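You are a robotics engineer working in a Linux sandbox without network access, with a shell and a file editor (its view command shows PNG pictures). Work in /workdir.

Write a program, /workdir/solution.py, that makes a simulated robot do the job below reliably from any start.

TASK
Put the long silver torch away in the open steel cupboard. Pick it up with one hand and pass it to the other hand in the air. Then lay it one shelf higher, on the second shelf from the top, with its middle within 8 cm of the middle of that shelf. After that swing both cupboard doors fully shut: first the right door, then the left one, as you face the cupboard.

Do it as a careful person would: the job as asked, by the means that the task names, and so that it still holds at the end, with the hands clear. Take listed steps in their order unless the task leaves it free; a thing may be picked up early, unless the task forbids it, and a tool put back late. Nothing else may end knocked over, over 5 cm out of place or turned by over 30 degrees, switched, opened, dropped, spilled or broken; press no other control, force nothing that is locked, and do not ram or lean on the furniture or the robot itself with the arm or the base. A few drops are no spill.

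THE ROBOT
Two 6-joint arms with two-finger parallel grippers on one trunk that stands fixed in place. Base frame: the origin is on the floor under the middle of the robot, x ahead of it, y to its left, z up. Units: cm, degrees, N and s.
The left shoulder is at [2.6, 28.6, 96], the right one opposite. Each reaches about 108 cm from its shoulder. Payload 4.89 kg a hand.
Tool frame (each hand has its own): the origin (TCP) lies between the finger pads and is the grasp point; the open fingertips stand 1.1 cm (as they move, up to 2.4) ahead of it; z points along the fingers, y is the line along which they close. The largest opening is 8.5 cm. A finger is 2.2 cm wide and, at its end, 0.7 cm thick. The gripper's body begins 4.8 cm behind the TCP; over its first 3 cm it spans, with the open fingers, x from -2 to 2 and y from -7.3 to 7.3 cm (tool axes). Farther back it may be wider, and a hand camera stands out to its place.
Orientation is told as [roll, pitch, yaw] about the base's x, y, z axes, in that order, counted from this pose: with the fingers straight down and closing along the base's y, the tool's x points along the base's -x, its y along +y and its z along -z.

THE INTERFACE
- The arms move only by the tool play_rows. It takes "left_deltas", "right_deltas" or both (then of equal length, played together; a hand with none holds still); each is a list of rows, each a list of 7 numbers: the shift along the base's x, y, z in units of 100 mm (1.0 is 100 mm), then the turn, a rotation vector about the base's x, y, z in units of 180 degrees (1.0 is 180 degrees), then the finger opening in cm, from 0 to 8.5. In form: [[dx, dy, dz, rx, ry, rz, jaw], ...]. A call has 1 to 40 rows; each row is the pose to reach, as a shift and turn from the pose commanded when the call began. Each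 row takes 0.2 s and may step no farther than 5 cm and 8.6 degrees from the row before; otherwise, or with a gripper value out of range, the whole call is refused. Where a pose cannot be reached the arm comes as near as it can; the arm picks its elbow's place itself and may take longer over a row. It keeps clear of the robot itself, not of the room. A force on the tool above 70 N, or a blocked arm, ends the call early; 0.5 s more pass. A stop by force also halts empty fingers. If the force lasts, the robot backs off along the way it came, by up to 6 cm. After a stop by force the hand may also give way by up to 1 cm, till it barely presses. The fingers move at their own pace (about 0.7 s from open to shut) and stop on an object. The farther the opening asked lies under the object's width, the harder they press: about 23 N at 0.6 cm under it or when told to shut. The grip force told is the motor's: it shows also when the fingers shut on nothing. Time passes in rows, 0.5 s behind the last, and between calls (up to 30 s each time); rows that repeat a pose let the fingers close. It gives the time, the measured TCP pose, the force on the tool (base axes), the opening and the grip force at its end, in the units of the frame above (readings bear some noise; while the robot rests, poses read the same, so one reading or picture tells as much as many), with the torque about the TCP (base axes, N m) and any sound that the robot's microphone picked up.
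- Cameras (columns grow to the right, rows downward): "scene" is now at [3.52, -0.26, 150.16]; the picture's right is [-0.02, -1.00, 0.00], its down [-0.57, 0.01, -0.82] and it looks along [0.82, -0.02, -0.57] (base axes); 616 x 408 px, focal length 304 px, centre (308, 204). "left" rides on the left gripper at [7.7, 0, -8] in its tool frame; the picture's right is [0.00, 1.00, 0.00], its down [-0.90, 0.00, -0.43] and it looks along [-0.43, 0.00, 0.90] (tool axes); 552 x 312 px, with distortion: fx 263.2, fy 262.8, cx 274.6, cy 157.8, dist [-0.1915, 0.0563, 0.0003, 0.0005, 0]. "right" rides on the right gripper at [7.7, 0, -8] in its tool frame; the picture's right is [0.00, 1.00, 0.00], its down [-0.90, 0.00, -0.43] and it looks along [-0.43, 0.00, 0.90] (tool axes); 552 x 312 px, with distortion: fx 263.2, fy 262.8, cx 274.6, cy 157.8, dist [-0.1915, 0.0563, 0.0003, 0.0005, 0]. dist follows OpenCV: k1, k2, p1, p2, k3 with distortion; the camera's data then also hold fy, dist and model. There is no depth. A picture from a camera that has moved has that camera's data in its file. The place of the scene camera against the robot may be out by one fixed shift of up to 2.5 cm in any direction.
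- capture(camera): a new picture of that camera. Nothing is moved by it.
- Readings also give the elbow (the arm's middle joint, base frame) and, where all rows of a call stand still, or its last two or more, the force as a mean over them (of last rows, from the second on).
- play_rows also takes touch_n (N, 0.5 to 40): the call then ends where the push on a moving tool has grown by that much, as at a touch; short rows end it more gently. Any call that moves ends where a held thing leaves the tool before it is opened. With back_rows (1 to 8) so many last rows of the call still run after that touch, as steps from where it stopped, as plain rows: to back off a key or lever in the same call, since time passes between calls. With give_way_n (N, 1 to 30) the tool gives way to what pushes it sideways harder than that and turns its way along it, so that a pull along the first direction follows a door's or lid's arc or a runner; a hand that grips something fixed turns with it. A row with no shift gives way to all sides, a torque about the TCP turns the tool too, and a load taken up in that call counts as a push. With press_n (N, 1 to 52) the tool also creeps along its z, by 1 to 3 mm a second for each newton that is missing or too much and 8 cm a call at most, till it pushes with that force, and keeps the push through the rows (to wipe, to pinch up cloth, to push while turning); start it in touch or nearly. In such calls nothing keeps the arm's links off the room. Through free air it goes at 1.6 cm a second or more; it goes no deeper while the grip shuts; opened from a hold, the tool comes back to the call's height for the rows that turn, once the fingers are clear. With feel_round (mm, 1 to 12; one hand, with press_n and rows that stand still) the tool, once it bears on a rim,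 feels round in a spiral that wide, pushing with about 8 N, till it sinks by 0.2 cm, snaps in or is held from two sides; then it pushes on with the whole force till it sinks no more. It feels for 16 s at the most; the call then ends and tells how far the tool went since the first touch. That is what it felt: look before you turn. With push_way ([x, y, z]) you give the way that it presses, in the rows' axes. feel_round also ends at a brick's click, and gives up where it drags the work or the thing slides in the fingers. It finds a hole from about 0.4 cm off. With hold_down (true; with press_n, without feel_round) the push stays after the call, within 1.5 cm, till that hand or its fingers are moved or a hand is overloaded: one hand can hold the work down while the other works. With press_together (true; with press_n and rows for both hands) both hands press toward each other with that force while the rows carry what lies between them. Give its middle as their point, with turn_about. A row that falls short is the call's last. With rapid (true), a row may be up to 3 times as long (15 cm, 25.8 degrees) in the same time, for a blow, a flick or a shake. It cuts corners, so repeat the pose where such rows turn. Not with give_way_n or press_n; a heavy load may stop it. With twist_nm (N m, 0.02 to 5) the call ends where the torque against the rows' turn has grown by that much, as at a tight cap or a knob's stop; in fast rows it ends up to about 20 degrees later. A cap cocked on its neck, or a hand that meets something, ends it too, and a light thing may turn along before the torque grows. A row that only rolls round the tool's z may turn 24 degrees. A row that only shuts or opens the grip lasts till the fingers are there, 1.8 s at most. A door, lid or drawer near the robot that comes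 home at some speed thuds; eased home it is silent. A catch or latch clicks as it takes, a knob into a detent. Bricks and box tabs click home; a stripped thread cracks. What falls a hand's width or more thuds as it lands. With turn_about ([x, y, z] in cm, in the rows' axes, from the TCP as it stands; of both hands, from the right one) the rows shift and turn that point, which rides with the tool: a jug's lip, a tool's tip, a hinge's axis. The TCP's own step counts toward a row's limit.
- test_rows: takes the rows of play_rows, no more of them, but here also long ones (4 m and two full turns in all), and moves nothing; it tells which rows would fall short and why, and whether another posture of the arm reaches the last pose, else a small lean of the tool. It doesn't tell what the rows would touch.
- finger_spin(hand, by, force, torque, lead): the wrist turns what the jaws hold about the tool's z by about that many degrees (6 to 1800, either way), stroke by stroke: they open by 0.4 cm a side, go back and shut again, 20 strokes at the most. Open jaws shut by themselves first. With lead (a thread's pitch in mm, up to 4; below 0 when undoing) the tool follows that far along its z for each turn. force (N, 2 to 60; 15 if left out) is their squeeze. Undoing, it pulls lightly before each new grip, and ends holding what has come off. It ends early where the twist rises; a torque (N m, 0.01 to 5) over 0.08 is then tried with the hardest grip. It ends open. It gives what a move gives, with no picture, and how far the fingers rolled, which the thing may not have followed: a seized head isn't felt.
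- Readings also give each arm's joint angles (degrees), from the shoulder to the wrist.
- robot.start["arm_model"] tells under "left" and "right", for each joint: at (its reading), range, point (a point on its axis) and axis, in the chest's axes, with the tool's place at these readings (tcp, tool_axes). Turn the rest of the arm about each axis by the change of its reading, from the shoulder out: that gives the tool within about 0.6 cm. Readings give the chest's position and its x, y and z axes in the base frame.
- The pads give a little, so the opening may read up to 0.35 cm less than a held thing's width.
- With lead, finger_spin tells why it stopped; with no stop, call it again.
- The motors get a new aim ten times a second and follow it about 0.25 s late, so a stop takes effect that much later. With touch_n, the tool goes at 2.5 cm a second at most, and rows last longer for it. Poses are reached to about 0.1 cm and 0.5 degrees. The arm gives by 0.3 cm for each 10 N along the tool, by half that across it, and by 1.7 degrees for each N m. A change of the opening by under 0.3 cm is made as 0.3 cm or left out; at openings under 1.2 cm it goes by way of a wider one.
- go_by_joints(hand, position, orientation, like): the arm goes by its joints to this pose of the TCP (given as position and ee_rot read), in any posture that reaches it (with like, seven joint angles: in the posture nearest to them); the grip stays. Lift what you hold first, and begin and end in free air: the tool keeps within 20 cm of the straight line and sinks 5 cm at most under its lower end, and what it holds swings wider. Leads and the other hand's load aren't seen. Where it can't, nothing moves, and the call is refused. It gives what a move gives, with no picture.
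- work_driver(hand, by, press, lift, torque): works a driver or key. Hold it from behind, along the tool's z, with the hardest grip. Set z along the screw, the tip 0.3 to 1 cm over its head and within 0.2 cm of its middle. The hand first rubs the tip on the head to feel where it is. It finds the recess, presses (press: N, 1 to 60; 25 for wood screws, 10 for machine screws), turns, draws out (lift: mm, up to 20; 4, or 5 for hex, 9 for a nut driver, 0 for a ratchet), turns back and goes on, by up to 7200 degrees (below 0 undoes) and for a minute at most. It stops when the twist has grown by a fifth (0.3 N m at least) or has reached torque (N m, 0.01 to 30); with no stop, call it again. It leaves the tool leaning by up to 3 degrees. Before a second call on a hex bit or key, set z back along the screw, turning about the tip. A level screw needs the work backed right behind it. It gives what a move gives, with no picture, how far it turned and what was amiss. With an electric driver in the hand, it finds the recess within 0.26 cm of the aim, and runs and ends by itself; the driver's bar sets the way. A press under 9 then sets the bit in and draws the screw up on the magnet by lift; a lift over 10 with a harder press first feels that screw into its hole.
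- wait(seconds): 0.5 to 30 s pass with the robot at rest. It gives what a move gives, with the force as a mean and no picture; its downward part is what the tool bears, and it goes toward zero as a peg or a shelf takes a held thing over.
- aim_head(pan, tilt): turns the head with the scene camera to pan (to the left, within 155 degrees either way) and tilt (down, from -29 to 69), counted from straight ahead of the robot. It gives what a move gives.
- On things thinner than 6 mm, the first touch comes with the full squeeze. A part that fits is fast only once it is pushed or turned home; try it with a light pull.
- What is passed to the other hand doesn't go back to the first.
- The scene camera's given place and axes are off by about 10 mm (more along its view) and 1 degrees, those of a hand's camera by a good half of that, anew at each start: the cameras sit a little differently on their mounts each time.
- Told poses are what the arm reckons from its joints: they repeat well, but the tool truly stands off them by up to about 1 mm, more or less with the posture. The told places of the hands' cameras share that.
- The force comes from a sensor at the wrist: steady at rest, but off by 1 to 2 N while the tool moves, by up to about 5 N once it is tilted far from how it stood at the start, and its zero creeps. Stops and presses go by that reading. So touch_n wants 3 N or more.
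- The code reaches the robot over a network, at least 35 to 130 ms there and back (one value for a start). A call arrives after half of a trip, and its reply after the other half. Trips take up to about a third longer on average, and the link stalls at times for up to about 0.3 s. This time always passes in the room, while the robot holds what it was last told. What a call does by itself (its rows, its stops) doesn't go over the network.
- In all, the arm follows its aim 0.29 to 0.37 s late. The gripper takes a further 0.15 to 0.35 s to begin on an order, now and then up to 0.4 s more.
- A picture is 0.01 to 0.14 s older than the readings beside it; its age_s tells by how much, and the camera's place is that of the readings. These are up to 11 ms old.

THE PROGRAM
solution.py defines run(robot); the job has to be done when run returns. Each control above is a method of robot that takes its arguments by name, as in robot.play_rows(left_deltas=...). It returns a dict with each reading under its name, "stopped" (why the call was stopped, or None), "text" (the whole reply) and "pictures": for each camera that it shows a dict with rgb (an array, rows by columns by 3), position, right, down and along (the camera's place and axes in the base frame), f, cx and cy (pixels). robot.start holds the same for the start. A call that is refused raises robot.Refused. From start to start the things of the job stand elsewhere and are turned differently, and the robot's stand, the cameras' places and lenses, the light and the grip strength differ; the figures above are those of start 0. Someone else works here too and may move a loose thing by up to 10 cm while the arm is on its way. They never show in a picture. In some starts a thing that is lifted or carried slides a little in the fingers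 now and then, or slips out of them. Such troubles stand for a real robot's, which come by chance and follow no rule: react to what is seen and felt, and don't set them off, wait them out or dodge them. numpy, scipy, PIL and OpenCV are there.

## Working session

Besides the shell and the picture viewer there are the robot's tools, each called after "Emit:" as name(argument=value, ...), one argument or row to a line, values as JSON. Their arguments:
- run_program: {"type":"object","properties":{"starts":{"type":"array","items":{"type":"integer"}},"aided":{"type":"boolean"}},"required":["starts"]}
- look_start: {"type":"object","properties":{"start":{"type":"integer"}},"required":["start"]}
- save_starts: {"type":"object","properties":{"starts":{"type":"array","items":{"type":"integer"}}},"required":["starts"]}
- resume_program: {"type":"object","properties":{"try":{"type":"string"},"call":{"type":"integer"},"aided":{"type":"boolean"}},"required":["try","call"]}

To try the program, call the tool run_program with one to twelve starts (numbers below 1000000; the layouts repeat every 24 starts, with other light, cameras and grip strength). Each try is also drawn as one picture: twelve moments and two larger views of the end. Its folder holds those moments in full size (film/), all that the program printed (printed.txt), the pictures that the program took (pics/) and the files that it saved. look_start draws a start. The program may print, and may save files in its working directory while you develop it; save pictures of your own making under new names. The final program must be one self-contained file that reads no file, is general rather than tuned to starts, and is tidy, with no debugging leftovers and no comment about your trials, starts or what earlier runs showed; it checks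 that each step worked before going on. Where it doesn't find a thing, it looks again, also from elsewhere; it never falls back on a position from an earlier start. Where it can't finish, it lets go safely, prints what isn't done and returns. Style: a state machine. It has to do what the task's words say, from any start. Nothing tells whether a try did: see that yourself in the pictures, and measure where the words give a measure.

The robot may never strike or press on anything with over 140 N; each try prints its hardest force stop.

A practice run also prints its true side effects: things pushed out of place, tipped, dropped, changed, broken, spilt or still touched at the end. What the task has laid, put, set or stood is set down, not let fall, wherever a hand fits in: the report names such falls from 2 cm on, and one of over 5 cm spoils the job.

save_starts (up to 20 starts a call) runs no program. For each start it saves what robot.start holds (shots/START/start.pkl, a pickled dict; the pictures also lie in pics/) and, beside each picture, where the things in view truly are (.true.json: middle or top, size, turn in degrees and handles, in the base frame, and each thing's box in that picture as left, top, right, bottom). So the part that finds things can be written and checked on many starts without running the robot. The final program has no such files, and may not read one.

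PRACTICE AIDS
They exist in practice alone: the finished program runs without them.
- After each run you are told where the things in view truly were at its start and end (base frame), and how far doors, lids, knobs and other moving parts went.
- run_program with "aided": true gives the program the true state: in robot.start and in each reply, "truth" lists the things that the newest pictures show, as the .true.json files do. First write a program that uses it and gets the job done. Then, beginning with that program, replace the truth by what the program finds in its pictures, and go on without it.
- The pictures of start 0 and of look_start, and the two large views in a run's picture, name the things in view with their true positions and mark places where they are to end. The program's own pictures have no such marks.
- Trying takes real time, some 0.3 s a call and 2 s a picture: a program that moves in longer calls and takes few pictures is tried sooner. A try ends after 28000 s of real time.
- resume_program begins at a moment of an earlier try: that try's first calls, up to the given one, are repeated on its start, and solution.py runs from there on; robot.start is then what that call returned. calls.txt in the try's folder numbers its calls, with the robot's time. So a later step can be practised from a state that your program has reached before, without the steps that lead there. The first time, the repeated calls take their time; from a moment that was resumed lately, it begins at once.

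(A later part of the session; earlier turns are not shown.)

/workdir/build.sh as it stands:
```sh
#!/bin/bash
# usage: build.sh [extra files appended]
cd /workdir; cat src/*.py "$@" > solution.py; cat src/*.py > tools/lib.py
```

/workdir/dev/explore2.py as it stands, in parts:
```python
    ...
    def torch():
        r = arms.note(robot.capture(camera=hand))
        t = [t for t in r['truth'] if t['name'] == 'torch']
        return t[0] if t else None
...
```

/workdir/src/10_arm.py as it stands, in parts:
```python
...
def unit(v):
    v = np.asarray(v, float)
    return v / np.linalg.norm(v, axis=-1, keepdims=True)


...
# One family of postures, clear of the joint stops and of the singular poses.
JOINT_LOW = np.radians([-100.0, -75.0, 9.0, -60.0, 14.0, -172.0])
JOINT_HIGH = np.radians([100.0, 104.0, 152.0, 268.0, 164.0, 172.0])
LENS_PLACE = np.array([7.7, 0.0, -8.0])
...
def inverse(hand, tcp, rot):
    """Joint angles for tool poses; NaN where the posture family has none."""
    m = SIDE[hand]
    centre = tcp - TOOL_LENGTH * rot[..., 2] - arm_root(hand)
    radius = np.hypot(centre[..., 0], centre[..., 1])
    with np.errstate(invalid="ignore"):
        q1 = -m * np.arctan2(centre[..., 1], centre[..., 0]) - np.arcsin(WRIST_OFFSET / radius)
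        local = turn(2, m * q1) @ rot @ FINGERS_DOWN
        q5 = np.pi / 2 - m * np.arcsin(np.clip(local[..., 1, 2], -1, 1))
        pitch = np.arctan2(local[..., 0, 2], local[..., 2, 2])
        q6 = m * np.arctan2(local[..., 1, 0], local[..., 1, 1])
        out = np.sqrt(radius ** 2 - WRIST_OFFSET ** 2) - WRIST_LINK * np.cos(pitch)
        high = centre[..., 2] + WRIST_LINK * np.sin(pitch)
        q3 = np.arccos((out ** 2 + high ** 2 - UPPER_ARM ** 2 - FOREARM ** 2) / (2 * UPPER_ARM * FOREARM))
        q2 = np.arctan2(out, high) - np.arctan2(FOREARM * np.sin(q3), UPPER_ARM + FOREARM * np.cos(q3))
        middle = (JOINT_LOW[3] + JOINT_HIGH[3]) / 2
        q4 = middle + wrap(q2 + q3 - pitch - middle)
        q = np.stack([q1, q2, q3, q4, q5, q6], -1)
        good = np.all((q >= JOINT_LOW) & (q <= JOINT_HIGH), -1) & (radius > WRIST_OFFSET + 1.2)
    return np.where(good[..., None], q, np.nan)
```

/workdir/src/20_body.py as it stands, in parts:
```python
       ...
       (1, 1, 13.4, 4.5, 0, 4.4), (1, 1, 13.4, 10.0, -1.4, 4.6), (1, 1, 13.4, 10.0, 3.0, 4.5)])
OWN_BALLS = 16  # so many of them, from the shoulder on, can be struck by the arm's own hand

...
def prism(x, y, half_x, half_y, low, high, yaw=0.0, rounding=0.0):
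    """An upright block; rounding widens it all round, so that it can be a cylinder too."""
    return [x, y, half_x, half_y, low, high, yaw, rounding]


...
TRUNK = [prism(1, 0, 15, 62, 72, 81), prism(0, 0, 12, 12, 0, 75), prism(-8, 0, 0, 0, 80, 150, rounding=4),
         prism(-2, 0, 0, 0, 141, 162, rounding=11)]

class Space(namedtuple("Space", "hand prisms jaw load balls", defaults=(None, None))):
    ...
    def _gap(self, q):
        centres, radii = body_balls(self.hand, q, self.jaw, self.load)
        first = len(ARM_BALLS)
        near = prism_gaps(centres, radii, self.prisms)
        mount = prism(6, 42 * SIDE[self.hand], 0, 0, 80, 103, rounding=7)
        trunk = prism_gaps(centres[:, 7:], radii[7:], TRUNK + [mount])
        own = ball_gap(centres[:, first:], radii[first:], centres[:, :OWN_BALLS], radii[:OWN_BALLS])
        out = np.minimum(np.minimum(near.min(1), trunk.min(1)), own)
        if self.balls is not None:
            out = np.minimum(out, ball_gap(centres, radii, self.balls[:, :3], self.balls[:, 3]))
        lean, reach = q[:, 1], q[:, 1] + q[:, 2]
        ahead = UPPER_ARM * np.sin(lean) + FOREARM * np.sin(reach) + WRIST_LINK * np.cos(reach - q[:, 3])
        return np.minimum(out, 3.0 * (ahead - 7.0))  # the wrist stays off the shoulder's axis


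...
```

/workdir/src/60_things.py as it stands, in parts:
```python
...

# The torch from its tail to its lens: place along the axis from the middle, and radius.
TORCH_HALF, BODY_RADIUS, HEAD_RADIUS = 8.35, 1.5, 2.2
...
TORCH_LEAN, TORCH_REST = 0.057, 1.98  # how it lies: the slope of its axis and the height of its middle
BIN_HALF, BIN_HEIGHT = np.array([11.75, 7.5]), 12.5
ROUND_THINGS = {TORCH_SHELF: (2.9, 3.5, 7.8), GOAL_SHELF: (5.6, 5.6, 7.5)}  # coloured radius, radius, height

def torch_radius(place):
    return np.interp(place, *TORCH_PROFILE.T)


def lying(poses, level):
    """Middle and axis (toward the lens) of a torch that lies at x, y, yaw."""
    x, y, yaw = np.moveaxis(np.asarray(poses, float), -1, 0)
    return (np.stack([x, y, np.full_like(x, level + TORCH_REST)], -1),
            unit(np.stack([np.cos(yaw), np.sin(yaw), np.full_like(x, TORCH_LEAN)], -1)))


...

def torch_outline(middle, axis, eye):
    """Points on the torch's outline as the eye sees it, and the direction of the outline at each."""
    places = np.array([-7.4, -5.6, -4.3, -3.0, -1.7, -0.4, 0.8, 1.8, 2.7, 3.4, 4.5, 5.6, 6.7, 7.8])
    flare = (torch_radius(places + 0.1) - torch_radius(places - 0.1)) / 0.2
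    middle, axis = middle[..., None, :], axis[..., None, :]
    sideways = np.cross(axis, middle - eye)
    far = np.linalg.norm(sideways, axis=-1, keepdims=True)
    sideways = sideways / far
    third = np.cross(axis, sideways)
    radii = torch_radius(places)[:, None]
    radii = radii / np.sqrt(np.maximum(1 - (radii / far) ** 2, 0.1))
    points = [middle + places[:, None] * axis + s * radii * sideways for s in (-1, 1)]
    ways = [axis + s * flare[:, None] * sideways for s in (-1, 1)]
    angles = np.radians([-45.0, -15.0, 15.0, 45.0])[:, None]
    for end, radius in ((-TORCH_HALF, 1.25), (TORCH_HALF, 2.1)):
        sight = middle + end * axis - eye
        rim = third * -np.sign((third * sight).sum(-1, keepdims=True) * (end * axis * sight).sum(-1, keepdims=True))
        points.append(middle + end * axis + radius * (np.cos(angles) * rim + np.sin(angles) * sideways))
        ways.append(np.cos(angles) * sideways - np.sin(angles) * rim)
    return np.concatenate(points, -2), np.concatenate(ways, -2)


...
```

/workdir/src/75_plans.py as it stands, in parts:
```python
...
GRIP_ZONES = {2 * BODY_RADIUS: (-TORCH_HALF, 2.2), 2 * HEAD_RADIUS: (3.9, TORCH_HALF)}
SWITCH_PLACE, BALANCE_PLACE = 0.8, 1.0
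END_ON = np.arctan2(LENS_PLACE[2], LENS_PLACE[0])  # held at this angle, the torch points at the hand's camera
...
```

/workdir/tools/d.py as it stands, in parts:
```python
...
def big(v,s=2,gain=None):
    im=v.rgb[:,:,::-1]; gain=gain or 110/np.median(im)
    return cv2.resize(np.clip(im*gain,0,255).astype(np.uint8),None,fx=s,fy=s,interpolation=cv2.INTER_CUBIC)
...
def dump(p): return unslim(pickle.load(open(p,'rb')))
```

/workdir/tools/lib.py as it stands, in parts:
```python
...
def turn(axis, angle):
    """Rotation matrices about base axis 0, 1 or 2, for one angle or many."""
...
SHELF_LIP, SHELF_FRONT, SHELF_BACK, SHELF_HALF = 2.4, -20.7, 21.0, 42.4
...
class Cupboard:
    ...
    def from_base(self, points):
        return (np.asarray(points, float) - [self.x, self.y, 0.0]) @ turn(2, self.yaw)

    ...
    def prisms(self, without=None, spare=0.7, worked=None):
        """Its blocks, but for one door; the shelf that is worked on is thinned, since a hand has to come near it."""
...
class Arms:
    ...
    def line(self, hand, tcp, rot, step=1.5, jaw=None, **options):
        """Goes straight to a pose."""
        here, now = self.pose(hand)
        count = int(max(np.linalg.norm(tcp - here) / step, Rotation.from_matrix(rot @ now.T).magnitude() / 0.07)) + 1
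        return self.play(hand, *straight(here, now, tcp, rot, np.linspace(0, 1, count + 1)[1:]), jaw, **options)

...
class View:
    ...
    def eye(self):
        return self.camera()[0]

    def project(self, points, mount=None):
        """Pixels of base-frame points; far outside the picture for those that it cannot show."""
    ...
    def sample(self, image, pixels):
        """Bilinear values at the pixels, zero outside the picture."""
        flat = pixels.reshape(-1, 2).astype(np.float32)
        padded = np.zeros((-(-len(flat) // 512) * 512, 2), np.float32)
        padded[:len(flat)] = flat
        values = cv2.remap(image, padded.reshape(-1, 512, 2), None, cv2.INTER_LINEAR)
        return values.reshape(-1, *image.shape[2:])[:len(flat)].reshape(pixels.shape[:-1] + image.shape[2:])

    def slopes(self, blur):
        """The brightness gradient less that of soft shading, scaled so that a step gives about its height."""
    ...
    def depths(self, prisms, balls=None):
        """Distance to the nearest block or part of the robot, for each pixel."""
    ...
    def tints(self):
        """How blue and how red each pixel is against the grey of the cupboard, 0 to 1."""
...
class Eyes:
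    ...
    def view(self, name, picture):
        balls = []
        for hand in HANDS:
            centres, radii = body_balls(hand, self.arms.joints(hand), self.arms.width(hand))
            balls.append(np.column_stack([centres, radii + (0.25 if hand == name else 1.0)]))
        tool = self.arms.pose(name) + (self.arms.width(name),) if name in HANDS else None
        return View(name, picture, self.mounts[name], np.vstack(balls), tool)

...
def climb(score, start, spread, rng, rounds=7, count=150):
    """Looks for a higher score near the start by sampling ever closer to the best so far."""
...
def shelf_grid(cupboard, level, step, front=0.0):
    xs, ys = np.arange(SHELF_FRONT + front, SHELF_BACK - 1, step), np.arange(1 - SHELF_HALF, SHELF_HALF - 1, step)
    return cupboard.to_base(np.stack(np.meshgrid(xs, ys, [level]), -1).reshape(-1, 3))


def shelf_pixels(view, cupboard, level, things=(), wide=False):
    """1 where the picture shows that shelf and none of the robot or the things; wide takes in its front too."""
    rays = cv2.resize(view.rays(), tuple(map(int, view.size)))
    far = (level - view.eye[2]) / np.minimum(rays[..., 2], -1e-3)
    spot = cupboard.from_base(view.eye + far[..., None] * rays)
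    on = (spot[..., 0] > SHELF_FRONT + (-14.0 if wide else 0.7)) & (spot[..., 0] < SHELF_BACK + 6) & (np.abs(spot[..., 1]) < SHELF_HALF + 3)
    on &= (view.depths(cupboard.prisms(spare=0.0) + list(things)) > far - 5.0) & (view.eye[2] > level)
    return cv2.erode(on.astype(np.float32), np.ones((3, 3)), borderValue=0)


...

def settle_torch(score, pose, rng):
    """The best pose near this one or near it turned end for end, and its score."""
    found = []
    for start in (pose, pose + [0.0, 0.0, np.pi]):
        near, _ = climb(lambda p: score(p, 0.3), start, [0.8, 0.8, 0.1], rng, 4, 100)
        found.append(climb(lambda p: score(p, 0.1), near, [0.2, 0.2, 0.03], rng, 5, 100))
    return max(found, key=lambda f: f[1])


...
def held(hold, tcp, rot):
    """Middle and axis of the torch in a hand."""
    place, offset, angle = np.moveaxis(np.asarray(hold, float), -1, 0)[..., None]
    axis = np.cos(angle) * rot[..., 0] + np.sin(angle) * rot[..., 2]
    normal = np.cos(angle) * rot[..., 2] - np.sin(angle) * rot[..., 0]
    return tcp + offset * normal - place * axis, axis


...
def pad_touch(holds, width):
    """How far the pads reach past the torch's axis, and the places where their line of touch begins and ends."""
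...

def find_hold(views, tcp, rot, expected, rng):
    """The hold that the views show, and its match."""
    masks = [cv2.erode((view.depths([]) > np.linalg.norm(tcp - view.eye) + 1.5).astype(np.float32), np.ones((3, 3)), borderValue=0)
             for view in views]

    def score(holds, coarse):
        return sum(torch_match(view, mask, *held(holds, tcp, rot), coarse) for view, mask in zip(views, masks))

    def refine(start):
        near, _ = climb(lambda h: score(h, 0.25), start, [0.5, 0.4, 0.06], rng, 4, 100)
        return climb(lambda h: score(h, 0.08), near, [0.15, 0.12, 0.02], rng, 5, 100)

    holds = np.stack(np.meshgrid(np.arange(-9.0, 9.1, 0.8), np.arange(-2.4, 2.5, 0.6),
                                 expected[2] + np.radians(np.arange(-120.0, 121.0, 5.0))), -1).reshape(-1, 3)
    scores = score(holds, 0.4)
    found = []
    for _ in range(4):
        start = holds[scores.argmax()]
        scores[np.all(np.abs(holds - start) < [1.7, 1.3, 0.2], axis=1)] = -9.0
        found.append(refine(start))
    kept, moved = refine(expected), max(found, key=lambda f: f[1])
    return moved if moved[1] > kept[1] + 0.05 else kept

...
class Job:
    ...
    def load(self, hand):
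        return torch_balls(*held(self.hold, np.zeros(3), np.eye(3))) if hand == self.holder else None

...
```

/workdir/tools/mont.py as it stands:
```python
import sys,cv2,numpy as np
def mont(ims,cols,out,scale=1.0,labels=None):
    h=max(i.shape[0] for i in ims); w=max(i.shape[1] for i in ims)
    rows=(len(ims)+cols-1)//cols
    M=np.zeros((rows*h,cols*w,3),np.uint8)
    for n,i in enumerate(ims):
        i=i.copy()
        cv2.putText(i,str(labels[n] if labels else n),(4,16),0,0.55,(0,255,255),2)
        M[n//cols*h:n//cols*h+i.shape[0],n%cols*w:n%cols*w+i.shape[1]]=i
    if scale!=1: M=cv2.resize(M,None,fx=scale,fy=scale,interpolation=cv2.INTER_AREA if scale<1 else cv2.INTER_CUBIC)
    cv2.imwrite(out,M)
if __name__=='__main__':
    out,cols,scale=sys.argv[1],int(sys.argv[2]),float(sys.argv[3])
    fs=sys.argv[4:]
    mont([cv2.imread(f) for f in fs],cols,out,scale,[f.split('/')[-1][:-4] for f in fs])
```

```bash
cd /workdir && python - <<'E'
p='src/10_arm.py'; s=open(p).read()
s=s.replace("[-100.0, -75.0, 9.0, -60.0, 14.0, -172.0]","[-100.0, -55.0, 9.0, -60.0, 14.0, -172.0]").replace("[100.0, 104.0, 152.0, 268.0, 164.0, 172.0]","[100.0, 104.0, 152.0, 268.0, 143.0, 172.0]")
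s=s.replace("return np.where(good[..., None], q, np.nan)\n","return np.where(good[..., None], q, np.nan)\n\n")
open(p,'w').write(s)
p='src/20_body.py'; s=open(p).read()
s=s.replace("OWN_BALLS = 16 ","OWN_BALLS = 18 ")
s=s.replace("centres[:, :OWN_BALLS], radii[:OWN_BALLS])\n","centres[:, :OWN_BALLS], radii[:OWN_BALLS] + 1.5)\n")
s=s.replace("prism(-2, 0, 0, 0, 141, 162, rounding=11)]","prism(-1, 0, 0, 0, 139, 176, rounding=12), prism(3, 0, 0, 28, 80, 100, rounding=5)]")
open(p,'w').write(s)
E
cat > src/58_torch.py <<'E'

# ---------------------------------------------------------------- the torch in a picture

# The torch from its tail to its lens: place along the axis from the middle, and radius.
TORCH_HALF, BODY_RADIUS, HEAD_RADIUS, SWITCH_PLACE = 8.3, 1.5, 2.2, 0.8
TORCH_PROFILE = np.array([(-TORCH_HALF, BODY_RADIUS), (2.3, BODY_RADIUS), (4.0, HEAD_RADIUS), (TORCH_HALF, HEAD_RADIUS)])
TORCH_LEAN, TORCH_REST = 0.057, 1.98  # how it lies: the slope of its axis and the height of its middle
TAIL_RIM, LENS_RIM = -8.0, 8.15


def torch_radius(place):
    return np.interp(place, *TORCH_PROFILE.T)


def lying(poses, level):
    """Middle and axis (toward the lens) of a torch that lies at x, y, yaw."""
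    x, y, yaw = np.moveaxis(np.asarray(poses, float), -1, 0)
    return (np.stack([x, y, np.full_like(x, level + TORCH_REST)], -1),
            unit(np.stack([np.cos(yaw), np.sin(yaw), np.full_like(x, TORCH_LEAN)], -1)))


def torch_balls(middle, axis):
    places = np.array([-7.1, -5.6, -4.1, -2.6, -1.1, 0.4, 1.9, 3.3, 4.9, 6.5])
    return np.column_stack([middle + places[:, None] * axis, torch_radius(places) + 0.1])


def marks(places, spreads, ring=0, face=0, out=0.0):
    """Spots on the torch. Spread 0 faces the eye and 1 is the outline; on an end face, 1 is the far side."""
    return [(place, spread, ring, face, torch_radius(place) + out, (torch_radius(place + 0.1) - torch_radius(place - 0.1)) / 0.2)
            for place in places for spread in spreads]


ARC, BAND = (-0.7, -0.35, 0.0, 0.35, 0.7), (-0.35, 0.0, 0.35)
GROUPS = {
    'body': marks((-7.3, -5.5, -4.3, -3.1, -1.9, -0.7, 0.5, 1.7), (-1, 1)),
    'cone': marks((2.8, 3.5), (-1, 1)),
    'head': marks((4.5, 5.5, 6.8, 7.6), (-1, 1)),
    'grooves': marks((5.2, 5.8, 6.4), ARC, 1),
    'lensrim': marks((LENS_RIM,), ARC, 1),
    'tailrim': marks((TAIL_RIM,), ARC, 1),
    'lensback': marks((LENS_RIM,), (-0.85, -0.62, 0.62, 0.85, 1.0), 1, 1),
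    'tailback': marks((TAIL_RIM,), (-0.85, -0.62, 0.62, 0.85, 1.0), 1, -1),
    'lens': marks((LENS_RIM,), (-0.7, -0.35, 0.0, 0.35, 0.7, 1.0), 1, 1, -1.1),
    'waist': marks((-6.3,), BAND, 1),
    'knurl': marks((-4.5, -3.0, -1.5), BAND),
    'plain': marks((-7.2, 2.6, 4.2, 7.3), BAND),
    'beside': marks((-7.0, -4.0, -1.0, 1.5, 5.0, 7.5), (-1, 1), out=0.9),
    'beyond': marks((-9.3, 9.3), (-0.5, 0.5), 1),
    'switch': marks(SWITCH_PLACE + np.array([-1.6, -0.4, 0.4, 1.6]), np.linspace(-0.85, 0.85, 7), out=0.2),
}
MARKS = np.array(sum(GROUPS.values(), []), np.float32)
MEMBER = np.repeat(np.eye(len(GROUPS), dtype=np.float32), [len(g) for g in GROUPS.values()], axis=0)


def torch_marks(view, middle, axis):
    """Pixels of the marks, the direction of the edge expected at each, and how much of each the torch lets the eye see."""
    place, spread, ring, face, radius, flare = MARKS.T
    middle, axis = (np.asarray(v, np.float32)[..., None, :] for v in (middle, axis))
    sight = view.eye.astype(np.float32) - middle
    along = (sight * axis).sum(-1)
    toward = sight - along[..., None] * axis
    off = np.linalg.norm(toward, axis=-1) + 1e-4
    toward = toward / off[..., None]
    beside = np.cross(axis, toward)
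    limit = (radius + flare * (along - place)) / off
    angle = spread * np.where(face != 0, np.float32(np.pi), np.arccos(np.clip(limit, -1, 1)))
    cos, sin = np.cos(angle), np.sin(angle)
    outward = cos[..., None] * toward + sin[..., None] * beside
    points = middle + place[:, None] * axis + radius[:, None] * outward
    ways = np.where(ring[:, None] > 0, cos[..., None] * beside - sin[..., None] * toward, axis + flare[:, None] * outward)
    far = np.hypot(along - place, off)
    seen = np.where(face != 0, np.clip(4 * face * (along - place) / far, 0, 1), (limit < 1) * np.clip(1.5 * off / far, ring, 1))
    for disc, size in ((TAIL_RIM, BODY_RADIUS), (4.0, HEAD_RADIUS), (LENS_RIM, HEAD_RADIUS)):
        share = (disc - place) / (along - place + 1e-6)
        crossing = np.hypot(radius * cos * (1 - share) + off * share, radius * sin * (1 - share))
        seen = seen * ~((share > 0) & (share < 1) & (crossing < size - 0.1))
    pixels = view.project(points)
    return pixels, unit(view.project(points + 0.05 * ways) - pixels + 1e-9), seen


class Sight:
    """The edges of a view, where a torch could show in it."""

    def __init__(self, view, usable, far):
        self.view, self.usable, self.scale, self._fields = view, usable, view.focal[0] / far, {}
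        slope = view.slopes(1.0)
        size = np.linalg.norm(slope, axis=-1) + 1e-9
        way = slope / size[..., None]
        grid = np.dstack(np.meshgrid(*map(np.arange, view.size))).astype(np.float32)
        crest = size >= np.maximum(*(cv2.remap(size, grid + s * way, None, cv2.INTER_LINEAR) for s in (-1, 1)))
        grain = GRAIN * np.median(size) + FLOOR + HALO * cv2.dilate(size, np.ones((7, 7)))
        strength = usable * crest * size ** 3 / (size ** 3 + grain ** 3)
        self.edges = strength[..., None] * np.dstack([way[..., 1] ** 2 - way[..., 0] ** 2, -2 * way.prod(-1), np.ones_like(size)])

    def fields(self, blur):
        """Edges spread out by the blur (cm), and the brightness."""
        if blur not in self._fields:
            size = np.hypot(blur * self.scale, 0.8)
            spread = cv2.GaussianBlur(self.edges, (0, 0), size) * np.float32([2.5 * size, 2.5 * size, 5.0])
            self._fields[blur] = np.dstack([spread, self.usable]), cv2.GaussianBlur(self.view.light, (0, 0), 0.15 * self.scale)
        return self._fields[blur]

    def features(self, middle, axis, blur):
        pixels, ways, seen = torch_marks(self.view, middle, axis)
        edges, light = self.fields(blur)
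        cos2, sin2, busy, usable = np.moveaxis(self.view.sample(edges, pixels), -1, 0)
        aligned = np.tanh(cos2 * (ways[..., 0] ** 2 - ways[..., 1] ** 2) + sin2 * 2 * ways.prod(-1))
        shape = pixels.shape[:-2] + (4, 7)
        bright = self.view.sample(light, pixels[..., -28:, :]).reshape(shape)
        dark = np.clip((bright[..., ::3, :].min(-2) - bright[..., 1:3, :].max(-2)) / 0.3, 0, 1)
        switch = (dark * (seen * usable)[..., -28:].reshape(shape).min(-2)).max(-1)
        return np.concatenate([(seen * aligned) @ MEMBER, (seen * np.minimum(busy, 1)) @ MEMBER, (seen * usable) @ MEMBER, switch[..., None]], -1)


GRAIN, FLOOR, HALO = 2.5, 0.01, 0.15
E
python - <<'E'
p='/workdir/src/60_things.py'; s=open(p).read()
a=s.index("# The torch from its tail"); b=s.index("BIN_HALF,")
s=s[:a]+s[b:]
a=s.index("def torch_radius"); b=s.index("def torch_outline")
s=s[:a]+s[b:]
open(p,'w').write(s)
p='/workdir/src/75_plans.py'; s=open(p).read()
s=s.replace("SWITCH_PLACE, BALANCE_PLACE = 0.8, 1.0","BALANCE_PLACE = 1.0")
open(p,'w').write(s)
E
cd /workdir; ./build.sh; ls runs/01[12]*/*.pkl | sed 's/.*[0-9][0-9]_//' | sort | uniq -c
cat > tools/show_marks.py <<'E'
from d import *
def draw(v,m,ax,im=None,s=1.0,c=None):
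    im=big(v,s) if im is None else im
    px,w,seen=torch_marks(v,m,ax); g=MEMBER.argmax(1); names=list(GROUPS)
    for p,d,k,gi in zip(px,w,seen,g):
        if k>0.1 and names[gi] in ('body','cone','head','grooves','lensrim','tailrim','lensback','tailback') and p[0]>-50:
            a,b=((p+t*d*2/s+.5)*s-.5 for t in(-1,1)); cv2.line(im,tuple(int(x) for x in a*8),tuple(int(x) for x in b*8),c or (0,0,255),1,cv2.LINE_AA,3)
    return im
if __name__=='__main__':
    ims=[]
    for p in sys.argv[1:]:
        a,out,true=dump(p); v=a[0][0] if isinstance(a[0],list) else a[0]
        ims.append(draw(v,*(held(true[4],a[1],a[2]) if 'hold' in p else lying([*true[0][:2],np.radians(true[1])],a[2]))))
    mont(ims,3,'/tmp/m.png')
E
python tools/show_marks.py $(ls runs/012_start3[3-8]/*refind*.pkl | head -6) runs/011_start24/0[78]*.pkl runs/011_start27/06*.pkl $(ls runs/012_start3[3-8]/03*probe*.pkl | head -6)
```

```text
     53 find_hold.pkl
     27 find_torch.pkl
     86 probe_hold.pkl
     45 refind_torch.pkl
```

View /tmp/m.png

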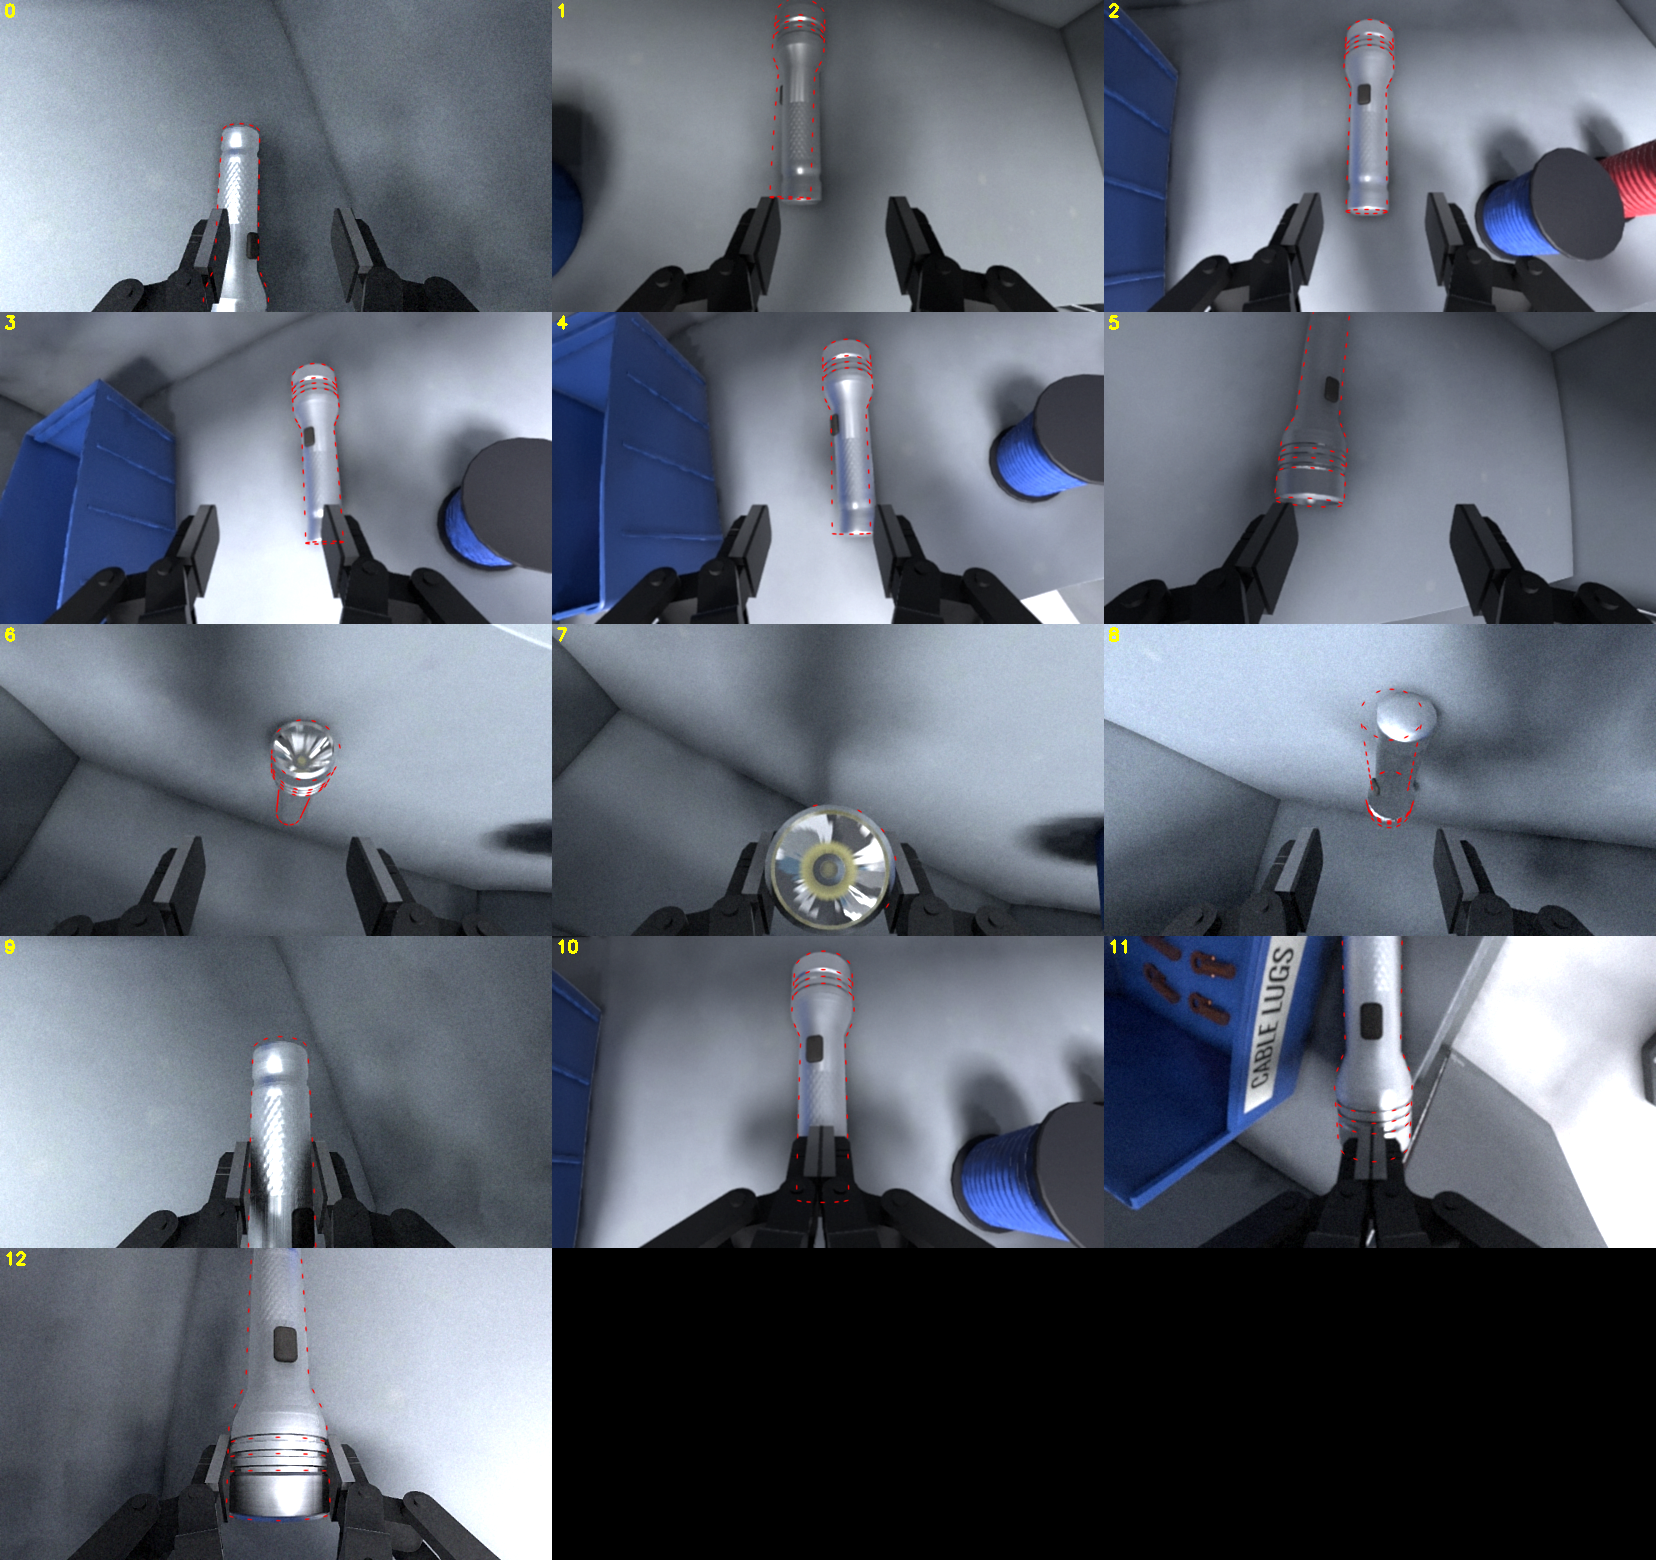

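```bash
cd /workdir && python - <<'E'
p='src/60_things.py'; s=open(p).read()
a=s.index("def shelf_pixels"); b=s.index("def settle_torch")
s=s[:a]+'''def shelf_sight(view, cupboard, level, things, far):
    """The view's edges on and around a shelf, without those of the shelf itself, the robot and the things."""
    rays = cv2.resize(view.rays(), tuple(map(int, view.size)))
    reach = max(view.eye[2] - level, 0.0) / np.maximum(-rays[..., 2], 1e-3)
    x, y, _ = np.moveaxis(cupboard.from_base(view.eye + reach[..., None] * rays), -1, 0)
    on = ((x > SHELF_FRONT) & (x < SHELF_BACK) & (np.abs(y) < SHELF_HALF)).astype(np.float32)
    around = (x > SHELF_FRONT - 12.0) & (x < SHELF_BACK + 6.0) & (np.abs(y) < SHELF_HALF + 3.0)
    border = cv2.morphologyEx(on, cv2.MORPH_GRADIENT, np.ones((7, 7)))
    free = view.depths(cupboard.prisms(spare=0.0)) > reach - 6.0
    for thing in things:
        if thing[4] == level:
            free &= thing_pixels(view, thing) == 0
    usable = (0.4 + 0.6 * on) * around * free * (1 - border) * (1 - cv2.dilate(np.maximum(*view.tints()), np.ones((5, 5))))
    return Sight(view, cv2.erode(usable.astype(np.float32), np.ones((3, 3)), borderValue=0), far)


def thing_pixels(view, thing):
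    x, y, half_x, half_y, low, high, yaw, radius = thing
    angles = np.radians(np.arange(5.0, 360.0, 20.0))
    ring = np.column_stack([np.cos(angles), np.sin(angles)])
    rim = (np.sign(ring) * [half_x, half_y] + (radius + 0.2) * ring) @ turn(2, yaw)[:2, :2].T + [x, y]
    pixels = view.project(np.array([(*spot, z) for spot in rim for z in np.linspace(low, high, 4)]))
    pixels = pixels[pixels[:, 0] > -999].round().astype(np.int32)
    mask = np.zeros(view.size[::-1], np.uint8)
    return cv2.fillConvexPoly(mask, cv2.convexHull(pixels), 1) if len(pixels) else mask


def shelf_pixels(view, cupboard, level, things=(), wide=False):
    return shelf_sight(view, cupboard, level, things, 30).usable
torch_pixels = shelf_pixels


'''+s[b:]
open(p,'w').write(s)
p='src/70_holds.py'; s=open(p).read()
s=s.replace("def find_hold(",'''def hand_sight(view, tcp):
    """The view's edges but for those of the robot's parts in front of a held torch."""
    far = np.linalg.norm(tcp - view.eye)
    return Sight(view, cv2.erode((view.depths([]) > far + 1.5).astype(np.float32), np.ones((3, 3)), borderValue=0), far)


def find_hold(''')
open(p,'w').write(s)
E
./build.sh; cat > tools/train.py <<'E'
from d import *
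import lib,glob,os
from scipy.optimize import minimize
from scipy.special import logsumexp
names=list(GROUPS); K=len(names)
def files(pat='runs/01[012]*'):
    return sorted(f for f in glob.glob(f'/workdir/{pat}/*.pkl') if f.endswith(('torch.pkl','hold.pkl')))
class Sample:
    def __init__(s,f):
        s.f=f.split('runs/')[1][:-4]; a,out,true=dump(f); s.ok=bool(true); s.hold='hold' in f
        if not s.ok: return
        s.views=a[0] if isinstance(a[0],list) else [a[0]]
        if s.hold:
            if len(true)<5 or pad_touch(true[4],4.0)[0]<0.3: s.ok=False; return
            s.tcp,s.rot=a[1],a[2]; s.true=[np.array(true[4])]; s.sights=[hand_sight(v,a[1]) for v in s.views]; s.exp=np.array(a[3])
        else:
            s.level=a[2]; s.cup=a[1]; s.things=a[3]; s.wide='refind' not in f
            if abs(true[0][2]-s.level)>5: s.ok=False; return
            y=np.radians(true[1]); n=np.array([-np.sin(y),np.cos(y)]); k=np.sin(np.radians(true[2]))
            s.true=[np.r_[np.array(true[0][:2])-0.28*k*g*n,y+0.057*k*g] for g in(-1,1)]
            s.sights=[shelf_sight(v,a[1],a[2],a[3],np.linalg.norm(v.eye-true[0])) for v in s.views]
    def place(s,p): return held(p,s.tcp,s.rot) if s.hold else lying(p,s.level)
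    def feats(s,p,blur): return sum(g.features(*s.place(p),blur) for g in s.sights)
    def err(s,p):
        m,ax=s.place(p); e=[]
        for t in s.true:
            m0,a0=s.place(t); e.append(np.maximum(*[np.linalg.norm(m-m0+k*(ax-a0),axis=-1) for k in(-6,6)]))
        return np.min(e,0)
    def candidates(s,w,blur,rng):
        t=s.true[0]; sc=lambda p,b=blur:s.feats(p,b)@w
        sp=np.array([1,0.6,0.1]) if s.hold else np.array([1,1,0.1])
        if s.hold: wide=t+rng.uniform([-6,-2,-1],[6,2,1],(1500,3)); wide=wide[pad_touch(wide,4.0)[0]>0.2]
        else:
            wide=t+rng.normal(size=(1500,3))*[5,5,0.3]+np.outer(rng.integers(2,size=1500),[0,0,np.pi])
            if s.wide: g=shelf_grid(s.cup,0,1.5); wide=np.vstack([wide,np.column_stack([g[:,:2],rng.uniform(-3.2,3.2,len(g))])])
        v=sc(wide,0.45); starts=list(s.true)+([] if s.hold else [t+[0,0,np.pi]])+list(wide[np.argsort(-v)[:40:8]])
        out=[t+rng.normal(size=(120,3))*sp*0.25,t+rng.normal(size=(100,3))*sp,wide[np.argsort(-v)[:30]]]
        for i,st in enumerate(starts):
            if i>=len(s.true): st=climb(lambda p:sc(p,0.45),st,sp,rng,2,50)[0]
            b=climb(sc,st,sp*0.25,rng,3,50)[0]; out.append(b+rng.normal(size=(12,3))*sp*0.1*(np.arange(12)>0)[:,None])
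        P=np.vstack(out); return s.feats(P,blur),s.err(P)
def fit(data,w0,use,l2=0.5):
    def loss(x):
        w=np.zeros(len(w0)); w[use]=x; L=l2*(x**2).sum(); g=2*l2*x
        for F,e,tol in data:
            sc=F@w; good=e<tol
            if not good.any(): continue
            a=sc+2.0*np.clip(e-tol,0,2); la=logsumexp(a); lg=logsumexp(sc[good]); d=la-lg; k=1/(1+d/6)
            L+=6*np.log1p(d/6); g=g+k*(np.exp(a-la)@F-np.exp(sc[good]-lg)@F[good])[use]
        return L,g
    r=minimize(loss,w0[use],jac=True,method='L-BFGS-B'); w=np.zeros(len(w0)); w[use]=r.x; return w,r.fun
def report(S,data,w):
    E=np.array([e[(F@w).argmax()] for F,e,_ in data]); 
    for kind in(False,True):
        k=np.array([s.hold==kind for s in S]); print('hold' if kind else 'shelf',k.sum(),np.percentile(E[k],[50,80,90,95,100]),(E[k]>1).sum())
    return [(s.f[4:],round(float(e),1)) for s,e in zip(S,E) if e>1]
def show(w):
    for i,n in enumerate(names): print(f'{n:9s}',w[[i,K+i,2*K+i]])
    print('switch',w[-1])
if __name__=='__main__':
    blur=float(sys.argv[1])
    if len(sys.argv)>2: lib.GRAIN,lib.FLOOR,lib.HALO=map(float,sys.argv[2:5])
    rng=np.random.default_rng(0); fs=files(); fs=[f for i,f in enumerate(fs) if 'probe' not in f or i%2]
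    w=np.zeros(3*K+1); w[:8]=0.6; w[-1]=2
    if os.path.exists('/workdir/dev/w.npy'): w=np.load('/workdir/dev/w.npy')
    use=np.array([i for i in range(3*K+1) if i%K!=K-1 or i==3*K]); old=None
    for it in range(2):
        data=[];S=[]
        for f in fs:
            s=Sample(f)
            if s.ok: data.append((*s.candidates(w,blur,rng),0.45 if s.hold else 0.6)); s.sights=s.views=None; S.append(s)
        print('before',report(S,data,w))
        if old: data=[(np.vstack([a[0],b[0]]),np.r_[a[1],b[1]],a[2]) for a,b in zip(data,old)]
        old=data; w,L=fit(data,w,use); print('loss',L,report(S,data,w),flush=True)
    show(w); np.save(f'/workdir/dev/w_{"_".join(sys.argv[1:])}.npy',w); pickle.dump(([(s.f,s.hold) for s in S],data),open(f'/tmp/data_{blur}.pkl','wb'))
E
cd tools; export OMP_NUM_THREADS=1 OPENBLAS_NUM_THREADS=1; (time timeout 560 python train.py 0.1) > /tmp/a.txt 2>&1 & (timeout 560 python train.py 0.1 2.5 0.01 0.0 > /tmp/b.txt 2>&1); wait; cat /tmp/a.txt; grep -A0 "^loss\|^shelf\|^hold" /tmp/b.txt | tail -3
```

```text
shelf 79 [0.25 0.36 0.51 0.62 2.08] 3
hold 100 [ 0.69  1.35  2.17  2.84 14.59] 31
before [('start24/01_find_torch', 1.4), ('start24/04_find_hold', 1.5), ('start24/05_find_hold', 2.4), ('start24/08_find_hold', 3.1), ('start26/05_find_hold', 1.8), ('start27/02_refind_torch', 1.1), ('start27/05_find_hold', 1.6), ('start29/05_find_hold', 1.4), ('start29/06_find_hold', 1.2), ('start30/07_find_hold', 1.9), ('start33/04_probe_hold', 3.3), ('start33/10_probe_hold', 1.2), ('start33/11_find_hold', 2.2), ('start33/12_probe_hold', 1.6), ('start34/12_probe_hold', 1.3), ('start34/14_probe_hold', 1.3), ('start34/16_find_hold', 1.1), ('start37/04_probe_hold', 1.3), ('start37/10_probe_hold', 1.2), ('start37/11_find_hold', 1.4), ('start38/04_probe_hold', 14.6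), ('start38/08_probe_hold', 1.2), ('start38/10_probe_hold', 2.7), ('start38/12_find_hold', 2.2), ('start38/14_probe_hold', 2.8), ('start39/05_probe_hold', 1.6), ('start39/11_find_hold', 1.3), ('start40/01_find_torch', 2.1), ('start40/05_probe_hold', 12.6), ('start40/07_probe_hold', 13.8), ('start41/03_probe_hold', 1.9), ('start41/05_probe_hold', 2.8), ('start42/07_probe_hold', 1.3), ('start42/09_probe_hold', 1.3)]
shelf 79 [0.25 0.39 0.45 0.48 0.66] 0
hold 100 [0.28 0.52 0.63 0.75 2.41] 2
loss 85.54886641328658 [('start26/05_find_hold', 2.4), ('start35/13_find_hold', 1.3)]
shelf 79 [22.35 32.7  36.25 41.98 51.82] 55
hold 100 [ 0.66 13.91 16.32 17.27 20.48] 40
before [('start20/01_find_torch', 32.1), ('start20/02_refind_torch', 24.9), ('start20/04_refind_torch', 33.4), ('start7/01_find_torch', 19.3), ('start24/01_find_torch', 25.3), ('start24/02_refind_torch', 26.9), ('start24/04_find_hold', 4.3), ('start24/05_find_hold', 6.6), ('start24/06_find_torch', 35.6), ('start24/08_find_hold', 4.2), ('start26/03_find_hold', 1.5), ('start26/04_find_hold', 20.5), ('start26/05_find_hold', 6.2), ('start26/06_refind_torch', 25.8), ('start27/01_find_torch', 33.3), ('start27/03_find_hold', 15.1), ('start27/04_find_hold', 1.1), ('start27/06_refind_torch', 24.6), ('start28/01_find_torch', 39.1), ('start28/03_find_hold', 9.4), ('start28/04_refind_torch', 18.4), ('start28/05_refind_torch', 22.3), ('start28/06_find_torch', 51.5), ('start28/07_refind_torch', 20.8), ('start28/10_find_hold', 4.6), ('start28/11_refind_torch', 14.1), ('start29/01_find_torch', 40.5), ('start29/03_find_torch', 24.8), ('start29/06_find_hold', 9.3), ('start29/07_find_hold', 8.3), ('start29/09_refind_torch', 32.4), ('start30/01_find_torch', 18.1), ('start30/03_find_torch', 27.3), ('start30/04_refind_torch', 23.8), ('start31/01_find_torch',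 47.4), ('start31/03_probe_hold', 12.0), ('start31/05_probe_hold', 13.3), ('start31/06_find_hold', 17.2), ('start31/14_refind_torch', 23.2), ('start32/01_find_torch', 22.5), ('start33/01_find_torch', 41.8), ('start33/02_refind_torch', 19.3), ('start33/06_find_hold', 7.1), ('start33/14_refind_torch', 15.6), ('start34/04_find_torch', 34.7), ('start34/06_find_torch', 33.9), ('start34/12_probe_hold', 13.9), ('start34/13_find_hold', 17.6), ('start34/14_probe_hold', 14.3), ('start34/16_find_hold', 12.7), ('start34/18_probe_hold', 16.3), ('start34/19_refind_torch', 26.3), ('start35/01_find_torch', 33.1), ('start35/02_refind_torch', 25.6), ('start35/03_find_torch', 43.7), ('start35/04_refind_torch', 16.7), ('start35/05_probe_hold', 16.3), ('start35/07_probe_hold', 16.9), ('start35/08_find_hold', 13.0), ('start35/16_refind_torch', 22.5), ('start36/04_find_torch', 14.9), ('start36/07_probe_hold', 17.7), ('start36/09_find_hold', 14.6), ('start36/17_refind_torch', 19.4), ('start37/01_find_torch', 28.1), ('start37/02_refind_torch', 25.1), ('start37/04_probe_hold', 17.1), ('start37/06_find_hold', 13.3), ('start37/14_refind_torch', 28.9), ('start38/01_find_torch', 12.8), ('start38/02_refind_torch', 12.2), ('start38/03_refind_torch', 13.7), ('start38/04_probe_hold', 3.3), ('start38/06_probe_hold', 15.4), ('start38/12_find_hold', 13.0), ('start38/15_refind_torch', 23.8), ('start39/05_probe_hold', 14.8), ('start39/14_refind_torch', 22.4), ('start40/01_find_torch', 37.5), ('start40/02_refind_torch', 33.2), ('start40/03_find_torch', 51.8), ('start40/08_find_hold', 17.2), ('start40/16_refind_torch', 31.7), ('start41/01_find_torch', 35.9), ('start41/02_refind_torch', 28.0), ('start41/03_probe_hold', 14.1), ('start41/05_probe_hold', 14.0), ('start41/06_find_hold', 11.6), ('start42/01_find_torch',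 16.0), ('start42/02_refind_torch', 17.2), ('start42/07_probe_hold', 17.6), ('start42/09_probe_hold', 17.7), ('start42/11_find_hold', 13.9), ('start42/13_probe_hold', 16.6), ('start42/14_refind_torch', 30.4)]
shelf 79 [ 0.26  0.39  0.46  0.56 14.75] 1
hold 100 [0.34 0.65 1.22 1.84 4.19] 11
loss 117.38359705680612 [('start24/05_find_hold', 2.0), ('start24/08_find_hold', 4.2), ('start26/05_find_hold', 2.6), ('start29/06_find_hold', 1.2), ('start30/07_find_hold', 1.4), ('start33/04_probe_hold', 1.8), ('start38/02_refind_torch', 14.8), ('start38/04_probe_hold', 2.4), ('start38/06_probe_hold', 1.2), ('start41/03_probe_hold', 2.7), ('start41/05_probe_hold', 1.4), ('start42/09_probe_hold', 1.2)]
body      [ 0.51  0.5  -0.74]
cone      [-0.57  0.17  0.45]
head      [ 1.73 -0.3  -0.38]
grooves   [-0.03  1.21 -0.73]
lensrim   [ 0.92  0.64 -1.41]
tailrim   [ 0.15  1.52 -1.35]
lensback  [ 0.04  0.51 -0.48]
tailback  [0.23 0.18 0.11]
lens      [-0.71  1.18 -0.53]
waist     [ 0.24  0.66 -0.57]
knurl     [ 0.39 -0.1   0.25]
plain     [-0.04 -0.49  0.55]
beside    [-0.54 -0.7   0.58]
beyond    [-0.42 -0.95  0.57]
switch    [0. 0. 0.]
switch 1.3283198206345175

real	2m53.950s
user	2m48.646s
sys	0m3.890s
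shelf 79 [0.27 0.4  0.49 0.55 0.83] 0
hold 100 [ 0.42  0.8   1.34  1.86 18.16] 15
loss 127.58491610382534 [('start24/05_find_hold', 7.4), ('start24/08_find_hold', 2.9), ('start26/05_find_hold', 2.6), ('start29/05_find_hold', 1.4), ('start29/06_find_hold', 1.3), ('start30/07_find_hold', 1.6), ('start33/04_probe_hold', 1.9), ('start33/10_probe_hold', 1.2), ('start33/12_probe_hold', 1.2), ('start37/10_probe_hold', 1.4), ('start37/11_find_hold', 1.3), ('start38/06_probe_hold', 18.2), ('start41/03_probe_hold', 1.9), ('start41/05_probe_hold', 1.8), ('start42/09_probe_hold', 1.2)]
```

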